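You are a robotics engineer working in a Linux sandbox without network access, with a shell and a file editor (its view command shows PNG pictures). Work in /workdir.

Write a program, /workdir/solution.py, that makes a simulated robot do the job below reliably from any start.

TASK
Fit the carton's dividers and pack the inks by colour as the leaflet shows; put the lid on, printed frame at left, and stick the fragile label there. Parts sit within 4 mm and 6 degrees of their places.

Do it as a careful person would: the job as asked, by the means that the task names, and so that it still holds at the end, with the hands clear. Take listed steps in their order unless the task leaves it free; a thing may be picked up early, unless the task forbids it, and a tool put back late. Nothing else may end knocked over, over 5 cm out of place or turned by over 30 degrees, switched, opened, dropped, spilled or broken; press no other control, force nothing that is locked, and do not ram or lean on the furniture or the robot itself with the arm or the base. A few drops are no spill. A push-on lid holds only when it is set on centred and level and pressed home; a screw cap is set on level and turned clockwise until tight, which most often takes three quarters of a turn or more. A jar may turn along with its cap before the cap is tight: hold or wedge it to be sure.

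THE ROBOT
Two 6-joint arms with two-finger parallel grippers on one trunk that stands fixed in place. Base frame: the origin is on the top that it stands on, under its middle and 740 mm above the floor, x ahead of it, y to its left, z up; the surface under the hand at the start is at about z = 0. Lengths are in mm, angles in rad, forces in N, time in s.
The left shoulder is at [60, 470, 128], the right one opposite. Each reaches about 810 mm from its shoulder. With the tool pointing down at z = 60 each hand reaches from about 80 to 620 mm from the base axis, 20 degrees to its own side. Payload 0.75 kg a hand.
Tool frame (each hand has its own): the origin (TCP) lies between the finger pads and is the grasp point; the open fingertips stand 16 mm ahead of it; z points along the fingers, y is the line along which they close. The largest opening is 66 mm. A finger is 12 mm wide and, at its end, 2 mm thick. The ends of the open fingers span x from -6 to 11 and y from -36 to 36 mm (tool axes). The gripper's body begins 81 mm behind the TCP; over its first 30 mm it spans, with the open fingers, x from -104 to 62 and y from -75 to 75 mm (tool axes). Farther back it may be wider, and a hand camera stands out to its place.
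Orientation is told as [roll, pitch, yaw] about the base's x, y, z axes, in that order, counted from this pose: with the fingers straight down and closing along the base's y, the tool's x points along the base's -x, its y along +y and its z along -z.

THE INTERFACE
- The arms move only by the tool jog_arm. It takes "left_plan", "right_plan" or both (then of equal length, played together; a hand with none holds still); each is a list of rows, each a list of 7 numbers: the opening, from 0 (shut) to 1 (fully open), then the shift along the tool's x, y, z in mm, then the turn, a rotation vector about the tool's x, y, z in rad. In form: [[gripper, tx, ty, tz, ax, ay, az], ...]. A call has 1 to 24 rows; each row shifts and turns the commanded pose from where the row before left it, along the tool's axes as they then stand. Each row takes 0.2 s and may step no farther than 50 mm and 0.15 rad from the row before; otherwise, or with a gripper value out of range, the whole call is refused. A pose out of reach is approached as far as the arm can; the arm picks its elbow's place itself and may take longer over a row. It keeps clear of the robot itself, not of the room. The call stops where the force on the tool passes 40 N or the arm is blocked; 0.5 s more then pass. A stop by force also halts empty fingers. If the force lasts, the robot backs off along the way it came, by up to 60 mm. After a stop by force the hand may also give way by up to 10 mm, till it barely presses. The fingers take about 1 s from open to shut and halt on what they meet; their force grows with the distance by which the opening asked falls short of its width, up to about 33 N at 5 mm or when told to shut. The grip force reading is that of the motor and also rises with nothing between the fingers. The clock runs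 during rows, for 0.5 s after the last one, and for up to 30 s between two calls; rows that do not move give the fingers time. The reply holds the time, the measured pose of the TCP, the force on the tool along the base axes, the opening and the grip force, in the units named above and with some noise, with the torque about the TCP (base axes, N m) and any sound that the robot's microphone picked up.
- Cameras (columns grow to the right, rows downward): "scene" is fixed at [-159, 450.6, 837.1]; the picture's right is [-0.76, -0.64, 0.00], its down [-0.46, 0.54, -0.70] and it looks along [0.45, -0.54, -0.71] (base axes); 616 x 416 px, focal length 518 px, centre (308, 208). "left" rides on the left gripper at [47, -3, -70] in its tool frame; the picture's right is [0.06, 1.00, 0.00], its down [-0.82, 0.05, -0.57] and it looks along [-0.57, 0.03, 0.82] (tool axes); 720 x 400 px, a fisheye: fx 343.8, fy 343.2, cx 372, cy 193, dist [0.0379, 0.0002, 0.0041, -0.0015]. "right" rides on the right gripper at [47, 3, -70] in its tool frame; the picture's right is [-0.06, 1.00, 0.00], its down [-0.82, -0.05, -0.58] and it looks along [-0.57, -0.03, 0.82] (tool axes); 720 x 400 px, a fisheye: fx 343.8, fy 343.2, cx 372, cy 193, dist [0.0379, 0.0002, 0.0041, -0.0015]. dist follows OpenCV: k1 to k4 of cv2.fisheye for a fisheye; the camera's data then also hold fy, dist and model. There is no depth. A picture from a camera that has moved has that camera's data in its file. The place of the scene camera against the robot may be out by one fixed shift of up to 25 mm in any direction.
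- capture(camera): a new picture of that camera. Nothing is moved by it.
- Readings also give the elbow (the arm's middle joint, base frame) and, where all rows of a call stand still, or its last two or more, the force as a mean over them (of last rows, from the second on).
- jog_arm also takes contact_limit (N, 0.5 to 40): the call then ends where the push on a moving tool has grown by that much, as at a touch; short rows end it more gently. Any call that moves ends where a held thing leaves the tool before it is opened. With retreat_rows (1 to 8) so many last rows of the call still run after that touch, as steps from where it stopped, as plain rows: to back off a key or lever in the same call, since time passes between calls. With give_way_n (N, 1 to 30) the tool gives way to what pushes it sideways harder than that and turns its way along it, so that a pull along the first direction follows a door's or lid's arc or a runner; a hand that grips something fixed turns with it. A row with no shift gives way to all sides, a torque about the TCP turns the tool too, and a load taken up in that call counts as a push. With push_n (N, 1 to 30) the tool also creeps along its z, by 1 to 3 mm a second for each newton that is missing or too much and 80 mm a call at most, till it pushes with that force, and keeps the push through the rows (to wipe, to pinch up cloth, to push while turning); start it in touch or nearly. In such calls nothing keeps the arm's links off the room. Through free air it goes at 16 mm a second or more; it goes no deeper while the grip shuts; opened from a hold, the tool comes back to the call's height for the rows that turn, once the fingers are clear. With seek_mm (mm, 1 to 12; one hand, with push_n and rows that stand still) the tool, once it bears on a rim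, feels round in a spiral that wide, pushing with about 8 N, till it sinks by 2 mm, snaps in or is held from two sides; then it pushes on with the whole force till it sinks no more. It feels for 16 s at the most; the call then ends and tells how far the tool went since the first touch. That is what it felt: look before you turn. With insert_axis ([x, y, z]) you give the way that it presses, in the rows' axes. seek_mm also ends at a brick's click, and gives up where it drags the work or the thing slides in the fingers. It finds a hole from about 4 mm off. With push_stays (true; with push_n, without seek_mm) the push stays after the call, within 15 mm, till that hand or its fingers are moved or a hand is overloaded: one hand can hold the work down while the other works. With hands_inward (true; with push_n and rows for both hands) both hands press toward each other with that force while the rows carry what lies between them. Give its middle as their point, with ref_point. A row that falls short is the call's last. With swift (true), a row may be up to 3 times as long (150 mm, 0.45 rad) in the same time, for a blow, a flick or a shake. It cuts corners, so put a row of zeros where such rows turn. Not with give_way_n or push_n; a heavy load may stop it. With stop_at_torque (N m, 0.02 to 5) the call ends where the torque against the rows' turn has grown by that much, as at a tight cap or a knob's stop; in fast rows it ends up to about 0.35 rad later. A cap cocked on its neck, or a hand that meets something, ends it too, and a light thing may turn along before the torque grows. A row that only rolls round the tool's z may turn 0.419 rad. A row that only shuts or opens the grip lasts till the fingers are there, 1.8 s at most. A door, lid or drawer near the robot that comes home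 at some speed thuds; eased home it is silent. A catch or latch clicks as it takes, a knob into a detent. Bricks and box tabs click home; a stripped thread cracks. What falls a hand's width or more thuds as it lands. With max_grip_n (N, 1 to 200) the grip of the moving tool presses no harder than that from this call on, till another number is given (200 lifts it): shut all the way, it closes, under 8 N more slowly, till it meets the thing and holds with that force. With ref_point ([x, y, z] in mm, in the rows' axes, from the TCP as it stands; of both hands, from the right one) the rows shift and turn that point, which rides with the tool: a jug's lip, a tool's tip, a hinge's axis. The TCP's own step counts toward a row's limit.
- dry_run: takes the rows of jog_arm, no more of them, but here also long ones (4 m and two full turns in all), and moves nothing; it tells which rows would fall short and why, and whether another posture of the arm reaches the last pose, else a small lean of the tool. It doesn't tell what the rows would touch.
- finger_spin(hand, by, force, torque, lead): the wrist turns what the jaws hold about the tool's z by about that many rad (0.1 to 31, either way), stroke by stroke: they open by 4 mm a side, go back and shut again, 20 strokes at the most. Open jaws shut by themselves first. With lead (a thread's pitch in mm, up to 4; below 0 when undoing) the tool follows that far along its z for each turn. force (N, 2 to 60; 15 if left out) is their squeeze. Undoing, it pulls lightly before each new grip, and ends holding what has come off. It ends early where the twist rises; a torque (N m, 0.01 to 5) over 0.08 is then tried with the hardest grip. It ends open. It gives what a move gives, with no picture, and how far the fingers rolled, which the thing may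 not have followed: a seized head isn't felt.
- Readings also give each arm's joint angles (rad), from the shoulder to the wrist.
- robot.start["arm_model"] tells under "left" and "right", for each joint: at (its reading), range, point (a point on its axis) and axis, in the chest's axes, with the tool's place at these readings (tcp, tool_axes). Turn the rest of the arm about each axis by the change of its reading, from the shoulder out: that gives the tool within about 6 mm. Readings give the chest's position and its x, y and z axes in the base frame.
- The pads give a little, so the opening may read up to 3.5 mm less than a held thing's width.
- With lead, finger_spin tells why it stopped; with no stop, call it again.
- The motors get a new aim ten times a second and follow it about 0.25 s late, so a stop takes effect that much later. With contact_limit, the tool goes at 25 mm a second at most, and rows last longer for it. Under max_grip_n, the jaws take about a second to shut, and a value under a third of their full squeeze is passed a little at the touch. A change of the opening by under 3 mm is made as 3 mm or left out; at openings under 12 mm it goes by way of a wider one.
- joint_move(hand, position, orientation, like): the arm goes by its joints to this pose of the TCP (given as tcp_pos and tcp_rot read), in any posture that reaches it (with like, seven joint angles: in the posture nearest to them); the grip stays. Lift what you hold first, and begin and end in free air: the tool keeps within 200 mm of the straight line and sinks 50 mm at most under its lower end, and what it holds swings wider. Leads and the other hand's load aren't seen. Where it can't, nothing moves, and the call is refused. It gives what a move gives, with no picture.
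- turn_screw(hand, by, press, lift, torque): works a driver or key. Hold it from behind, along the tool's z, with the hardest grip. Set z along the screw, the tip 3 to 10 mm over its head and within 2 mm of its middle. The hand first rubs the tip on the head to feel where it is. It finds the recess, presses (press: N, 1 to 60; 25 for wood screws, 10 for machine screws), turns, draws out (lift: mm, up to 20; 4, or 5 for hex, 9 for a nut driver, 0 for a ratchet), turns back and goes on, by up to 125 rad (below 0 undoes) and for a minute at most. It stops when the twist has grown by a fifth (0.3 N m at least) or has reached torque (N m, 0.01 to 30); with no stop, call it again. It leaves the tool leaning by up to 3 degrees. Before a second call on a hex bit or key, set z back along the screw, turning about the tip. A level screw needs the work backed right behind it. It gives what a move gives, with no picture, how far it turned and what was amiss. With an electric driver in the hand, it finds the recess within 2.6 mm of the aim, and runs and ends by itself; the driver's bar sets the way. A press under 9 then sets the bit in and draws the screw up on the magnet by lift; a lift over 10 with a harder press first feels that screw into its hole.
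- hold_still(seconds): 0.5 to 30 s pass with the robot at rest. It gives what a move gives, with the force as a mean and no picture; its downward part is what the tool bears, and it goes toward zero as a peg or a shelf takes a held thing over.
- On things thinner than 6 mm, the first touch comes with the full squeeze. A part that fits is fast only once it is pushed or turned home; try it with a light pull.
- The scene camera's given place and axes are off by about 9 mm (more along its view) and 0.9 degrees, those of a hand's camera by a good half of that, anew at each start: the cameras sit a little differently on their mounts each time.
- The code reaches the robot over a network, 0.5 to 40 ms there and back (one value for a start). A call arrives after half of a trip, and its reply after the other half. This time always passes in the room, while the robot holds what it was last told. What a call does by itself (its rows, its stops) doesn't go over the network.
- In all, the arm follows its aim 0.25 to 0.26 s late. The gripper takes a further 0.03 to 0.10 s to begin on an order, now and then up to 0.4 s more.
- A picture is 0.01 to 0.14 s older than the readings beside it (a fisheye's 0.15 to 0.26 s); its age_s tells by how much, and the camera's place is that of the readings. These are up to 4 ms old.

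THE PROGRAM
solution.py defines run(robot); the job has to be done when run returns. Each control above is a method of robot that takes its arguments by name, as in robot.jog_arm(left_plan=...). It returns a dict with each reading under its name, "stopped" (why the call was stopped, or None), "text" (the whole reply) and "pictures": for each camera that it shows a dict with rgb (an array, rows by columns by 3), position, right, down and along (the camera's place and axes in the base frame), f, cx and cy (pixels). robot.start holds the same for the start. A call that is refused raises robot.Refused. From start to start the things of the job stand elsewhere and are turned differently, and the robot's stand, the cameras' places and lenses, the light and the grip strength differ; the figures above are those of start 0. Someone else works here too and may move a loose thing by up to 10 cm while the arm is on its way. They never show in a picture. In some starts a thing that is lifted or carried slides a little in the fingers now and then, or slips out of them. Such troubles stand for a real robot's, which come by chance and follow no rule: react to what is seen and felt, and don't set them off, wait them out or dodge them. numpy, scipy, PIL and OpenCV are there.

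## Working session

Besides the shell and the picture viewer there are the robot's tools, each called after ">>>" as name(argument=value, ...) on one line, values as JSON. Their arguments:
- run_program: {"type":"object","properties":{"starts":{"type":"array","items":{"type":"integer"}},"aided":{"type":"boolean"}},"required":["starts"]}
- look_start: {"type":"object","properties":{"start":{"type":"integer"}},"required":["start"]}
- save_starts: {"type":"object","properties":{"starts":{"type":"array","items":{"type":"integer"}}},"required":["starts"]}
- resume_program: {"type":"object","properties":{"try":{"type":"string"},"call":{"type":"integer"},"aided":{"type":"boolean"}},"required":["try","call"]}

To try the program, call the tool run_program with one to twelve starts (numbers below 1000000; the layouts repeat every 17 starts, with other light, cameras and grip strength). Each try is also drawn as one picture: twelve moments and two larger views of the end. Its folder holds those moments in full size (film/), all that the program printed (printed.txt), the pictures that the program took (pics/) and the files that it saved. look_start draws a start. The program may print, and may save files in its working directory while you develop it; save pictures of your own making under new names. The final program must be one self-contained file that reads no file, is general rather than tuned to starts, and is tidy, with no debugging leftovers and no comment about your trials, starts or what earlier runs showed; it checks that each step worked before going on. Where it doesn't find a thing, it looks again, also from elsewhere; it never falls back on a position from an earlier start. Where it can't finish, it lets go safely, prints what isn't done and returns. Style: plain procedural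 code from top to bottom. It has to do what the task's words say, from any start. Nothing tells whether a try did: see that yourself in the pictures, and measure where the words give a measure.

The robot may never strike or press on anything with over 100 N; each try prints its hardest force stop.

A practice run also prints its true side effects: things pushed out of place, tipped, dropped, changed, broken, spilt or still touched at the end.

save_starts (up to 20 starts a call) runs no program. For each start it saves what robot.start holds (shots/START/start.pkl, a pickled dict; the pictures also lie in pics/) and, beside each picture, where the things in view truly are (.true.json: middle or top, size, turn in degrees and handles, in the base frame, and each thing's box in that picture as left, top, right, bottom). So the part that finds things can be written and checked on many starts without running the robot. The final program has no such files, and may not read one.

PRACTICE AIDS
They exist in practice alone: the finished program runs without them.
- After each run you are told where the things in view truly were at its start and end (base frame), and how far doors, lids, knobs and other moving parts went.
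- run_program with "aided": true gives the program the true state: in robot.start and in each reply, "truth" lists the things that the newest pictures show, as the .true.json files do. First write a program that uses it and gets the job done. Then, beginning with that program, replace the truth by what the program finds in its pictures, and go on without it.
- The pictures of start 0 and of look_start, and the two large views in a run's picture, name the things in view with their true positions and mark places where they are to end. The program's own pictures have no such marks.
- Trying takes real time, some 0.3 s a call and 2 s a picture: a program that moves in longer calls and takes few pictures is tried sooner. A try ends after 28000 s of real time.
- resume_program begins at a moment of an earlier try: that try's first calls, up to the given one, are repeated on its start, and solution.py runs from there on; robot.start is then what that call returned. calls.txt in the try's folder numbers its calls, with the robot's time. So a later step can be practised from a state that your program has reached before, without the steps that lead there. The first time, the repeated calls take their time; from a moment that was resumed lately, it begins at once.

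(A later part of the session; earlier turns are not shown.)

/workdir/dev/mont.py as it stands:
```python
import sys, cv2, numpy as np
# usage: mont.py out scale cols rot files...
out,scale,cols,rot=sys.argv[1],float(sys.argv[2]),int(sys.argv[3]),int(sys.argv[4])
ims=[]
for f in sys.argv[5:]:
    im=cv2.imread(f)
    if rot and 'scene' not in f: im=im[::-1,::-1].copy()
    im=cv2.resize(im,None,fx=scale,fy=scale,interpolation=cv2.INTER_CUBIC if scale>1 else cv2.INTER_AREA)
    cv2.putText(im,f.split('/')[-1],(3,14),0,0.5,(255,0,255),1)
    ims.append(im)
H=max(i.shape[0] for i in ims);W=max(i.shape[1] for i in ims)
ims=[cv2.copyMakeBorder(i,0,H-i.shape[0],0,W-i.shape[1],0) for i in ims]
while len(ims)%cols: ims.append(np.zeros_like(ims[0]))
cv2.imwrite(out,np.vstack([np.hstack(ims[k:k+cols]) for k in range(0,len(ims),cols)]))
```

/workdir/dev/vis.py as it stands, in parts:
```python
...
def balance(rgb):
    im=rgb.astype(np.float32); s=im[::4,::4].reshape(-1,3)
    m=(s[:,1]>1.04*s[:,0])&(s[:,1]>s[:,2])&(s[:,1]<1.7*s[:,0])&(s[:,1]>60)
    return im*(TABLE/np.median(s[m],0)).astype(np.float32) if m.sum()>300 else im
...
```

>>> run_program(starts=[1,2,3,4,5,7,13,16], aided=true)

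```text
start 1: the program ran to its end; ended at 129 s after 74 calls; force stops 0; side effects: none; picture: runs/009_start1/film.png
truly, at the start (base frame, mm): shallow carton middle [291.0, -7.0, 31.0], turned 85.0 degrees; long divider middle [372.0, 235.0, 29.0], turned -90.0 degrees; short divider middle [334.0, 235.0, 29.0], turned -90.0 degrees; short divider middle [296.0, 235.0, 29.0], turned -90.0 degrees; short divider middle [258.0, 235.0, 29.0], turned -90.0 degrees; red ink bottle middle [402.0, -421.0, 39.0], turned -113.0 degrees; yellow ink bottle middle [274.0, -386.0, 39.0], turned 161.0 degrees; green ink bottle middle [151.0, -188.0, 39.0], turned 105.0 degrees; blue ink bottle middle [214.0, -279.0, 39.0], turned 89.0 degrees; green ink bottle middle [152.0, -29.0, 39.0], turned 0.0 degrees; blue ink bottle middle [185.0, -106.0, 39.0], turned 136.0 degrees; red ink bottle middle [280.0, -236.0, 39.0], turned 72.0 degrees; yellow ink bottle middle [485.0, -241.0, 39.0], turned 177.0 degrees; carton lid middle [515.0, 334.0, 38.0], turned 109.0 degrees; fragile label middle [434.0, 69.0, 75.0], turned -110.0 degrees; label feeder middle [477.0, 54.0, 38.0], turned -110.0 degrees
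truly, at the end (base frame, mm): shallow carton middle [291.0, -7.0, 31.0], turned 85.0 degrees; long divider middle [372.0, 235.0, 29.0], turned -90.0 degrees; short divider middle [334.0, 235.0, 29.0], turned -90.0 degrees; short divider middle [296.0, 235.0, 29.0], turned -90.0 degrees; short divider middle [258.0, 235.0, 29.0], turned -90.0 degrees; red ink bottle middle [402.0, -421.0, 39.0], turned -113.0 degrees; yellow ink bottle middle [274.0, -386.0, 39.0], turned 161.0 degrees; green ink bottle middle [151.0, -188.0, 39.0], turned 105.0 degrees; blue ink bottle middle [214.0, -279.0, 39.0], turned 89.0 degrees; green ink bottle middle [152.0, -29.0, 39.0], turned 0.0 degrees; blue ink bottle middle [185.0, -106.0, 39.0], turned 136.0 degrees; red ink bottle middle [280.0, -236.0, 39.0], turned 72.0 degrees; yellow ink bottle middle [485.0, -241.0, 39.0], turned 177.0 degrees; carton lid middle [515.0, 334.0, 38.0], turned 109.0 degrees; fragile label middle [434.0, 69.0, 75.0], turned -110.0 degrees; desk clock middle [295.0, 472.0, 38.0], turned -180.0 degrees

start 2: the program ran to its end; ended at 131 s after 74 calls; force stops 0; side effects: none; picture: runs/009_start2/film.png
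truly, at the start (base frame, mm): shallow carton middle [307.0, -188.0, 31.0], turned -166.0 degrees; long divider middle [372.0, 135.0, 29.0], turned -90.0 degrees; short divider middle [334.0, 135.0, 29.0], turned -90.0 degrees; short divider middle [296.0, 135.0, 29.0], turned -90.0 degrees; short divider middle [258.0, 135.0, 29.0], turned -90.0 degrees; red ink bottle middle [287.0, -421.0, 39.0], turned -151.0 degrees; yellow ink bottle middle [245.0, -500.0, 39.0], turned -158.0 degrees; green ink bottle middle [358.0, -421.0, 39.0], turned -98.0 degrees; blue ink bottle middle [506.0, -436.0, 39.0], turned 61.0 degrees; green ink bottle middle [507.0, -238.0, 39.0], turned 24.0 degrees; blue ink bottle middle [324.0, -343.0, 39.0], turned 92.0 degrees; red ink bottle middle [129.0, -315.0, 39.0], turned -104.0 degrees; yellow ink bottle middle [148.0, -130.0, 39.0], turned 62.0 degrees; carton lid middle [586.0, 238.0, 38.0], turned -29.0 degrees; fragile label middle [448.0, -122.0, 75.0], turned -89.0 degrees; foam corner middle [415.0, 463.0, 15.0], turned -90.0 degrees
truly, at the end (base frame, mm): shallow carton middle [307.0, -188.0, 31.0], turned -166.0 degrees; long divider middle [372.0, 135.0, 29.0], turned -90.0 degrees; short divider middle [334.0, 135.0, 29.0], turned -90.0 degrees; short divider middle [296.0, 135.0, 29.0], turned -90.0 degrees; short divider middle [258.0, 135.0, 29.0], turned -90.0 degrees; red ink bottle middle [287.0, -421.0, 39.0], turned -151.0 degrees; yellow ink bottle middle [245.0, -500.0, 39.0], turned -158.0 degrees; green ink bottle middle [358.0, -421.0, 39.0], turned -98.0 degrees; blue ink bottle middle [506.0, -436.0, 39.0], turned 61.0 degrees; green ink bottle middle [507.0, -238.0, 39.0], turned 24.0 degrees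; blue ink bottle middle [324.0, -343.0, 39.0], turned 92.0 degrees; red ink bottle middle [129.0, -315.0, 39.0], turned -104.0 degrees; yellow ink bottle middle [148.0, -130.0, 39.0], turned 62.0 degrees; carton lid middle [586.0, 238.0, 38.0], turned -29.0 degrees; fragile label middle [448.0, -122.0, 75.0], turned -89.0 degrees; desk clock middle [295.0, 372.0, 38.0], turned -180.0 degrees

start 3: the program ran to its end; ended at 128 s after 74 calls; force stops 0; side effects: none; picture: runs/009_start3/film.png
truly, at the start (base frame, mm): shallow carton middle [293.0, -61.0, 31.0], turned -90.0 degrees; long divider middle [372.0, 185.0, 29.0], turned -90.0 degrees; short divider middle [334.0, 185.0, 29.0], turned -90.0 degrees; short divider middle [296.0, 185.0, 29.0], turned -90.0 degrees; short divider middle [258.0, 185.0, 29.0], turned -90.0 degrees; red ink bottle middle [491.0, -440.0, 39.0], turned 173.0 degrees; yellow ink bottle middle [263.0, -238.0, 39.0], turned -87.0 degrees; green ink bottle middle [133.0, 11.0, 39.0], turned 43.0 degrees; blue ink bottle middle [497.0, -251.0, 39.0], turned -14.0 degrees; green ink bottle middle [431.0, 12.0, 39.0], turned 167.0 degrees; blue ink bottle middle [127.0, -90.0, 39.0], turned 119.0 degrees; red ink bottle middle [270.0, -521.0, 39.0], turned -148.0 degrees; yellow ink bottle middle [333.0, -339.0, 39.0], turned -23.0 degrees; carton lid middle [555.0, 230.0, 38.0], turned -98.0 degrees; fragile label middle [444.0, -133.0, 75.0], turned -82.0 degrees; label feeder middle [489.0, -127.0, 38.0], turned -82.0 degrees
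truly, at the end (base frame, mm): shallow carton middle [293.0, -61.0, 31.0], turned -90.0 degrees; long divider middle [372.0, 185.0, 29.0], turned -90.0 degrees; short divider middle [334.0, 185.0, 29.0], turned -90.0 degrees; short divider middle [296.0, 185.0, 29.0], turned -90.0 degrees; short divider middle [258.0, 185.0, 29.0], turned -90.0 degrees; red ink bottle middle [491.0, -440.0, 39.0], turned 173.0 degrees; yellow ink bottle middle [263.0, -238.0, 39.0], turned -87.0 degrees; green ink bottle middle [133.0, 11.0, 39.0], turned 43.0 degrees; blue ink bottle middle [497.0, -251.0, 39.0], turned -14.0 degrees; green ink bottle middle [431.0, 12.0, 39.0], turned 167.0 degrees; blue ink bottle middle [127.0, -90.0, 39.0], turned 119.0 degrees; red ink bottle middle [270.0, -521.0, 39.0], turned -148.0 degrees; yellow ink bottle middle [333.0, -339.0, 39.0], turned -23.0 degrees; carton lid middle [555.0, 230.0, 38.0], turned -98.0 degrees; fragile label middle [444.0, -133.0, 75.0], turned -82.0 degrees; desk clock middle [295.0, 422.0, 38.0], turned -180.0 degrees

start 4: the program ran to its end; ended at 130 s after 74 calls; force stops 0; side effects: none; picture: runs/009_start4/film.png
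truly, at the start (base frame, mm): shallow carton middle [284.0, 28.0, 31.0], turned -165.0 degrees; long divider middle [372.0, 285.0, 29.0], turned -90.0 degrees; short divider middle [334.0, 285.0, 29.0], turned -90.0 degrees; short divider middle [296.0, 285.0, 29.0], turned -90.0 degrees; short divider middle [258.0, 285.0, 29.0], turned -90.0 degrees; red ink bottle middle [388.0, -250.0, 39.0], turned -117.0 degrees; yellow ink bottle middle [287.0, -162.0, 39.0], turned 123.0 degrees; green ink bottle middle [119.0, -17.0, 39.0], turned -29.0 degrees; blue ink bottle middle [450.0, -134.0, 39.0], turned 81.0 degrees; green ink bottle middle [477.0, 132.0, 39.0], turned -70.0 degrees; blue ink bottle middle [171.0, -109.0, 39.0], turned -1.0 degrees; red ink bottle middle [207.0, -271.0, 39.0], turned -163.0 degrees; yellow ink bottle middle [300.0, -368.0, 39.0], turned -92.0 degrees; carton lid middle [467.0, 335.0, 38.0], turned -91.0 degrees; fragile label middle [430.0, 12.0, 75.0], turned -92.0 degrees; label feeder middle [476.0, 10.0, 38.0], turned -92.0 degrees
truly, at the end (base frame, mm): shallow carton middle [284.0, 28.0, 31.0], turned -165.0 degrees; long divider middle [372.0, 285.0, 29.0], turned -90.0 degrees; short divider middle [334.0, 285.0, 29.0], turned -90.0 degrees; short divider middle [296.0, 285.0, 29.0], turned -90.0 degrees; short divider middle [258.0, 285.0, 29.0], turned -90.0 degrees; red ink bottle middle [388.0, -250.0, 39.0], turned -117.0 degrees; yellow ink bottle middle [287.0, -162.0, 39.0], turned 123.0 degrees; green ink bottle middle [119.0, -17.0, 39.0], turned -29.0 degrees; blue ink bottle middle [450.0, -134.0, 39.0], turned 81.0 degrees; green ink bottle middle [477.0, 132.0, 39.0], turned -70.0 degrees; blue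 ink bottle middle [171.0, -109.0, 39.0], turned -1.0 degrees; red ink bottle middle [207.0, -271.0, 39.0], turned -163.0 degrees; yellow ink bottle middle [300.0, -368.0, 39.0], turned -92.0 degrees; carton lid middle [467.0, 335.0, 38.0], turned -91.0 degrees; fragile label middle [430.0, 12.0, 75.0], turned -92.0 degrees; desk clock middle [295.0, 522.0, 38.0], turned -180.0 degrees

start 5: the program ran to its end; ended at 126 s after 74 calls; force stops 0; side effects: none; picture: runs/009_start5/film.png
truly, at the start (base frame, mm): shallow carton middle [285.0, -36.0, 31.0], turned -94.0 degrees; long divider middle [372.0, 135.0, 29.0], turned -90.0 degrees; short divider middle [334.0, 135.0, 29.0], turned -90.0 degrees; short divider middle [296.0, 135.0, 29.0], turned -90.0 degrees; short divider middle [258.0, 135.0, 29.0], turned -90.0 degrees; red ink bottle middle [320.0, -397.0, 39.0], turned 129.0 degrees; yellow ink bottle middle [228.0, -474.0, 39.0], turned -99.0 degrees; green ink bottle middle [173.0, -291.0, 39.0], turned 2.0 degrees; blue ink bottle middle [152.0, -125.0, 39.0], turned -22.0 degrees; green ink bottle middle [392.0, -420.0, 39.0], turned -50.0 degrees; blue ink bottle middle [475.0, -439.0, 39.0], turned 38.0 degrees; red ink bottle middle [470.0, -537.0, 39.0], turned 118.0 degrees; yellow ink bottle middle [436.0, -196.0, 39.0], turned 171.0 degrees; carton lid middle [543.0, 136.0, 38.0], turned 158.0 degrees; fragile label middle [428.0, -73.0, 75.0], turned -89.0 degrees; corner post middle [515.0, 438.0, 50.0], turned -90.0 degrees
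truly, at the end (base frame, mm): shallow carton middle [285.0, -36.0, 31.0], turned -94.0 degrees; long divider middle [372.0, 135.0, 29.0], turned -90.0 degrees; short divider middle [334.0, 135.0, 29.0], turned -90.0 degrees; short divider middle [296.0, 135.0, 29.0], turned -90.0 degrees; short divider middle [258.0, 135.0, 29.0], turned -90.0 degrees; red ink bottle middle [320.0, -397.0, 39.0], turned 129.0 degrees; yellow ink bottle middle [228.0, -474.0, 39.0], turned -99.0 degrees; green ink bottle middle [173.0, -291.0, 39.0], turned 2.0 degrees; blue ink bottle middle [152.0, -125.0, 39.0], turned -22.0 degrees; green ink bottle middle [392.0, -420.0, 39.0], turned -50.0 degrees; blue ink bottle middle [475.0, -439.0, 39.0], turned 38.0 degrees; red ink bottle middle [470.0, -537.0, 39.0], turned 118.0 degrees; yellow ink bottle middle [436.0, -196.0, 39.0], turned 171.0 degrees; carton lid middle [543.0, 136.0, 38.0], turned 158.0 degrees; fragile label middle [428.0, -73.0, 75.0], turned -89.0 degrees; desk clock middle [295.0, 372.0, 38.0], turned -180.0 degrees

start 7: the program ran to its end; ended at 131 s after 74 calls; force stops 0; side effects: none; picture: runs/009_start7/film.png
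truly, at the start (base frame, mm): shallow carton middle [293.0, 54.0, 31.0], turned 96.0 degrees; long divider middle [322.0, 285.0, 29.0], turned -90.0 degrees; short divider middle [284.0, 285.0, 29.0], turned -90.0 degrees; short divider middle [246.0, 285.0, 29.0], turned -90.0 degrees; short divider middle [208.0, 285.0, 29.0], turned -90.0 degrees; red ink bottle middle [476.0, -159.0, 39.0], turned 92.0 degrees; yellow ink bottle middle [249.0, -156.0, 39.0], turned -64.0 degrees; green ink bottle middle [337.0, -148.0, 39.0], turned -175.0 degrees; blue ink bottle middle [369.0, -388.0, 39.0], turned 50.0 degrees; green ink bottle middle [140.0, 16.0, 39.0], turned 142.0 degrees; blue ink bottle middle [151.0, -151.0, 39.0], turned 87.0 degrees; red ink bottle middle [249.0, -343.0, 39.0], turned 15.0 degrees; yellow ink bottle middle [405.0, -276.0, 39.0], turned 150.0 degrees; carton lid middle [488.0, 373.0, 38.0], turned 27.0 degrees; fragile label middle [400.0, 10.0, 75.0], turned -90.0 degrees; label feeder middle [446.0, 10.0, 38.0], turned -90.0 degrees
truly, at the end (base frame, mm): shallow carton middle [293.0, 54.0, 31.0], turned 96.0 degrees; long divider middle [322.0, 285.0, 29.0], turned -90.0 degrees; short divider middle [284.0, 285.0, 29.0], turned -90.0 degrees; short divider middle [246.0, 285.0, 29.0], turned -90.0 degrees; short divider middle [208.0, 285.0, 29.0], turned -90.0 degrees; red ink bottle middle [476.0, -159.0, 39.0], turned 92.0 degrees; yellow ink bottle middle [249.0, -156.0, 39.0], turned -64.0 degrees; green ink bottle middle [337.0, -148.0, 39.0], turned -175.0 degrees; blue ink bottle middle [369.0, -388.0, 39.0], turned 50.0 degrees; green ink bottle middle [140.0, 16.0, 39.0], turned 142.0 degrees; blue ink bottle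 middle [151.0, -151.0, 39.0], turned 87.0 degrees; red ink bottle middle [249.0, -343.0, 39.0], turned 15.0 degrees; yellow ink bottle middle [405.0, -276.0, 39.0], turned 150.0 degrees; carton lid middle [488.0, 373.0, 38.0], turned 27.0 degrees; fragile label middle [400.0, 10.0, 75.0], turned -90.0 degrees; desk clock middle [245.0, 522.0, 38.0], turned -180.0 degrees

start 13: the program ran to its end; ended at 126 s after 74 calls; force stops 0; side effects: none; picture: runs/009_start13/film.png
truly, at the start (base frame, mm): shallow carton middle [343.0, -127.0, 31.0], turned 92.0 degrees; long divider middle [372.0, 135.0, 29.0], turned -90.0 degrees; short divider middle [334.0, 135.0, 29.0], turned -90.0 degrees; short divider middle [296.0, 135.0, 29.0], turned -90.0 degrees; short divider middle [258.0, 135.0, 29.0], turned -90.0 degrees; red ink bottle middle [258.0, -385.0, 39.0], turned 129.0 degrees; yellow ink bottle middle [174.0, -323.0, 39.0], turned 137.0 degrees; green ink bottle middle [102.0, -345.0, 39.0], turned 96.0 degrees; blue ink bottle middle [362.0, -389.0, 39.0], turned -156.0 degrees; green ink bottle middle [251.0, -552.0, 39.0], turned -77.0 degrees; blue ink bottle middle [481.0, -381.0, 39.0], turned -168.0 degrees; red ink bottle middle [450.0, -120.0, 39.0], turned 35.0 degrees; yellow ink bottle middle [157.0, -96.0, 39.0], turned 80.0 degrees; carton lid middle [569.0, 191.0, 38.0], turned -165.0 degrees; fragile label middle [443.0, -251.0, 75.0], turned -87.0 degrees; foam corner middle [415.0, 463.0, 15.0], turned -90.0 degrees
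truly, at the end (base frame, mm): shallow carton middle [343.0, -127.0, 31.0], turned 92.0 degrees; long divider middle [372.0, 135.0, 29.0], turned -90.0 degrees; short divider middle [334.0, 135.0, 29.0], turned -90.0 degrees; short divider middle [296.0, 135.0, 29.0], turned -90.0 degrees; short divider middle [258.0, 135.0, 29.0], turned -90.0 degrees; red ink bottle middle [258.0, -385.0, 39.0], turned 129.0 degrees; yellow ink bottle middle [174.0, -323.0, 39.0], turned 137.0 degrees; green ink bottle middle [102.0, -345.0, 39.0], turned 96.0 degrees; blue ink bottle middle [362.0, -389.0, 39.0], turned -156.0 degrees; green ink bottle middle [251.0, -552.0, 39.0], turned -77.0 degrees; blue ink bottle middle [481.0, -381.0, 39.0], turned -168.0 degrees; red ink bottle middle [450.0, -120.0, 39.0], turned 35.0 degrees; yellow ink bottle middle [157.0, -96.0, 39.0], turned 80.0 degrees; carton lid middle [569.0, 191.0, 38.0], turned -165.0 degrees; fragile label middle [443.0, -251.0, 75.0], turned -87.0 degrees; desk clock middle [295.0, 372.0, 38.0], turned -180.0 degrees

start 16: the program ran to its end; ended at 131 s after 74 calls; force stops 0; side effects: none; picture: runs/009_start16/film.png
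truly, at the start (base frame, mm): shallow carton middle [269.0, -1.0, 31.0], turned 37.0 degrees; long divider middle [322.0, 235.0, 29.0], turned -90.0 degrees; short divider middle [284.0, 235.0, 29.0], turned -90.0 degrees; short divider middle [246.0, 235.0, 29.0], turned -90.0 degrees; short divider middle [208.0, 235.0, 29.0], turned -90.0 degrees; red ink bottle middle [300.0, -342.0, 39.0], turned -23.0 degrees; yellow ink bottle middle [120.0, -109.0, 39.0], turned 90.0 degrees; green ink bottle middle [171.0, -198.0, 39.0], turned -52.0 degrees; blue ink bottle middle [305.0, -245.0, 39.0], turned -125.0 degrees; green ink bottle middle [403.0, -309.0, 39.0], turned 173.0 degrees; blue ink bottle middle [463.0, -176.0, 39.0], turned -64.0 degrees; red ink bottle middle [105.0, 13.0, 39.0], turned -122.0 degrees; yellow ink bottle middle [218.0, -348.0, 39.0], turned 15.0 degrees; carton lid middle [470.0, 283.0, 38.0], turned 11.0 degrees; fragile label middle [400.0, -40.0, 75.0], turned -90.0 degrees; label feeder middle [446.0, -40.0, 38.0], turned -90.0 degrees
truly, at the end (base frame, mm): shallow carton middle [269.0, -1.0, 31.0], turned 37.0 degrees; long divider middle [322.0, 235.0, 29.0], turned -90.0 degrees; short divider middle [284.0, 235.0, 29.0], turned -90.0 degrees; short divider middle [246.0, 235.0, 29.0], turned -90.0 degrees; short divider middle [208.0, 235.0, 29.0], turned -90.0 degrees; red ink bottle middle [300.0, -342.0, 39.0], turned -23.0 degrees; yellow ink bottle middle [120.0, -109.0, 39.0], turned 90.0 degrees; green ink bottle middle [171.0, -198.0, 39.0], turned -52.0 degrees; blue ink bottle middle [305.0, -245.0, 39.0], turned -125.0 degrees; green ink bottle middle [403.0, -309.0, 39.0], turned 173.0 degrees; blue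 ink bottle middle [463.0, -176.0, 39.0], turned -64.0 degrees; red ink bottle middle [105.0, 13.0, 39.0], turned -122.0 degrees; yellow ink bottle middle [218.0, -348.0, 39.0], turned 15.0 degrees; carton lid middle [470.0, 283.0, 38.0], turned 11.0 degrees; fragile label middle [400.0, -40.0, 75.0], turned -90.0 degrees; desk clock middle [245.0, 472.0, 38.0], turned -180.0 degrees
```

```bash
cd /workdir; grep -h desc runs/009_start{1,2,13}/log.txt; grep -h view runs/009_start2/log.txt | cut -c1-70 | head -18;  grep -c "True$" runs/009_start*/log.txt; python3 dev/mont.py view/a.png 0.55 4 1 $(ls runs/009_start2/pics/*.png | grep -v 000_)
```

```text
left desc [-0.7 -1.1 49.6] [ 2.2  1.  -0.7] [ 0.2 -0.2  1.4] [-1.5 -0.  -1.8] [-0.2  0.4  1.7] [ 1.5  0.9 -0.7] [-0.3 -1.5  1.8]
left desc [ 0.7 -2.3 49.7] [-1.1 -0.5  1.1] [1.  0.4 0.9] [-0.3 -0.7  0.1] [ 1.   0.9 -2.1] [-0.8  0.9  0.5] [ 0.8 -0.8  1.9]
right desc [ 3.6 -1.1 51. ] [0.4 0.7 0.2] [0.9 0.4 0.7] [ 0.  -0.2  0.4] [0.1 0.3 0.2] [-0.6 -0.1 -2.8] [-1.6 -0.1  2.9]
right desc [ 0.3 -0.1 51.8] [ 0.3  2.9 -1.9] [ 0.8 -0.7  0.3] [0.8 0.1 0.2] [-0.1 -0.1 -1.1] [-0.6 -1.6  0. ] [2.  0.3 0. ]
left desc [ 1.8  1.7 52.4] [ 1.5 -0.4  0.9] [-0.5  0.8 -2.1] [-0.1 -0.5  1.1] [-0.4  0.1  0.1] [-0.2 -0.9 -0.7] [-0.9  0.9  0.1]
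left desc [-0.1 -2.7 49. ] [0.6 0.9 2. ] [ 0.2  1.6 -0. ] [-0.5  0.2  0.4] [ 1.  -0.3 -0.3] [-0.3 -1.1 -1.6] [-0.8  2.   0.2]
right desc [-2.9  1.5 50.9] [1.  0.2 0.9] [1.4 0.3 0.3] [ 0.3 -0.  -0.9] [0.4 0.3 2.9] [-0.6  0.2 -0.2] [-0.3 -0.9 -2.5]
right desc [ 0.2  1.6 48.7] [-0.7  0.4 -0.5] [ 1.  -0.7  2.3] [-0.3  0.1 -0.1] [-0.1  0.8  0.7] [-1.1 -0.7 -0.5] [ 0.5 -0.   1.9]
left desc [ 2.7 -1.6 52.2] [ 1.5 -1.9 -1.7] [ 0.7  2.1 -1. ] [0.6 0.7 4. ] [-0.   0.  -0.3] [-2.2  1.5 -2.4] [ 0.7 -2.1  2.5]
left desc [ 3.2  0.  48.1] [-1.5 -1.5  2.1] [ 0.1 -0.6  0.1] [-0.7 -0.3  1.2] [ 0.2 -0.6  0.1] [ 0.3  0.7 -2.2] [0.5 0.5 1.5]
right desc [ 0.2  5.3 53.1] [ 1.5 -2.2 -2.2] [ 0.5 -1.1  0.4] [-0.2  0.8  1.8] [-0.5  0.1 -0.6] [ 0.6 -0.5 -1.6] [-0.4 -1.7  0. ]
right desc [ 0.1  3.1 47.7] [-0.3 -0.7  0.7] [ 1.  -0.6  0.2] [ 2.2 -0.3  2.2] [-0.9 -0.9 -1.5] [-0.6 -2.2 -0.9] [-1.9  0.8  1.6]
left view True None [-1.   1.4 -0.3] False
left view True None [-3.  -0.9  1.3] False
left view True None [ 2.2 -0.2  0.1] False
left view True None [ 0.7  1.1 -0.5] False
left view True None [-0.9 -2.2 -2.2] False
left view True None [0.1 3.7 1.9] False
left view True None [ 0.8 -1.6 -2.4] False
left view True None [-0.4  1.3  1. ] False
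left view True None [-1.6 -0.6 -1.4] False
right view True None [ 0.2 -0.3  1. ] False
right view True None [-0.1  0.1 -1.2] False
right view True None [-0.1 -0.4 -0.2] False
right view True None [-1.2 -1.7  0.4] False
right view True None [ 0.5  2.2 -0.4] False
right view True None [ 0.6 -2.2  1. ] False
right view True None [ 0.1  1.4 -0. ] False
right view True None [-0.5 -2.2  0.8] False
right view True None [-0.5 -0.5 -0.1] False
runs/009_start1/log.txt:0
runs/009_start13/log.txt:0
runs/009_start16/log.txt:0
runs/009_start2/log.txt:0
runs/009_start3/log.txt:0
runs/009_start4/log.txt:0
runs/009_start5/log.txt:0
runs/009_start7/log.txt:0
```

View /workdir/view/a.png

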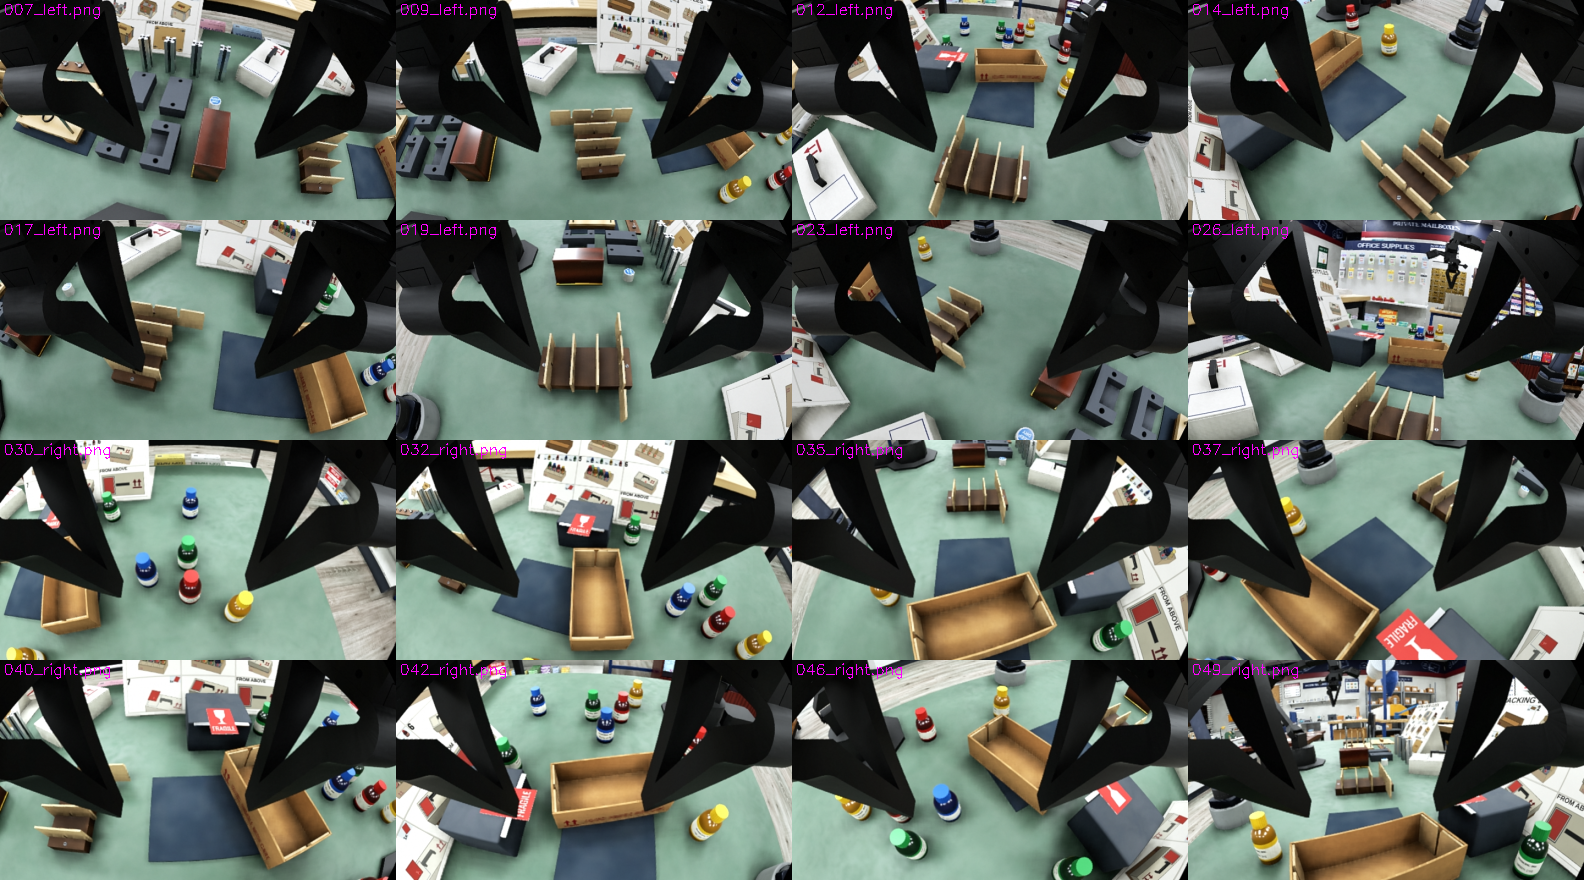

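```bash
cd /workdir/dev; cat > t9.py <<'EOF'
import pickle,sys
from vis import balance,np,cv2
def classes(im):
    r,g,b=np.moveaxis(im+4,2,0)
    return dict(carton=(r>1.2*g)&(g>1.3*b)&(g<3.2*b)&(r<2.1*g)&(r>40),
      divider=(r>1.0*g)&(r<1.25*g)&(g>1.12*b)&(g<2.2*b)&(r>55),
      lid=(r>.88*g)&(b>.93*g)&(r<1.12*g)&(b<1.25*g)&(g>110),
      mat=(b>1.15*g)&(g>1.05*r)&(b<2.6*r)&(b>35)&(b<170),
      red=(r>1.9*g)&(r>1.7*b)&(r>85),green=(g>1.6*r)&(g>1.3*b)&(g>70),blue=(b>2.2*r)&(b>1.25*g)&(b>105),yellow=(g>2.2*b)&(r>g*.95)&(r<1.55*g)&(g>85))
COL=dict(carton=(200,120,30),divider=(255,150,255),lid=(255,255,255),mat=(70,70,130),red=(255,0,0),green=(0,255,0),blue=(0,120,255),yellow=(255,255,0))
ims=[]
for s,k in((1,10),(3,1),(4,9),(5,2),(7,13),(13,15),(16,4),(2,14)):
    x=pickle.load(open(f'/workdir/runs/009_start{s}/data.pkl','rb'))['shots'][k];im=balance(x['pic']['rgb']);o=np.zeros(im.shape,np.uint8)
    for n,m in classes(cv2.GaussianBlur(im,(0,0),.7)).items(): o[m]=COL[n]
    ims.append(cv2.resize(np.hstack([im.clip(0,255).astype(np.uint8)[::-1,::-1],o[::-1,::-1]]),None,fx=.58,fy=.58,interpolation=cv2.INTER_AREA))
cv2.imwrite('/workdir/view/a.png',np.vstack([np.hstack(ims[k:k+2]) for k in range(0,8,2)])[...,::-1])
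EOF
python3 t9.py
```

```text
(no output)
```

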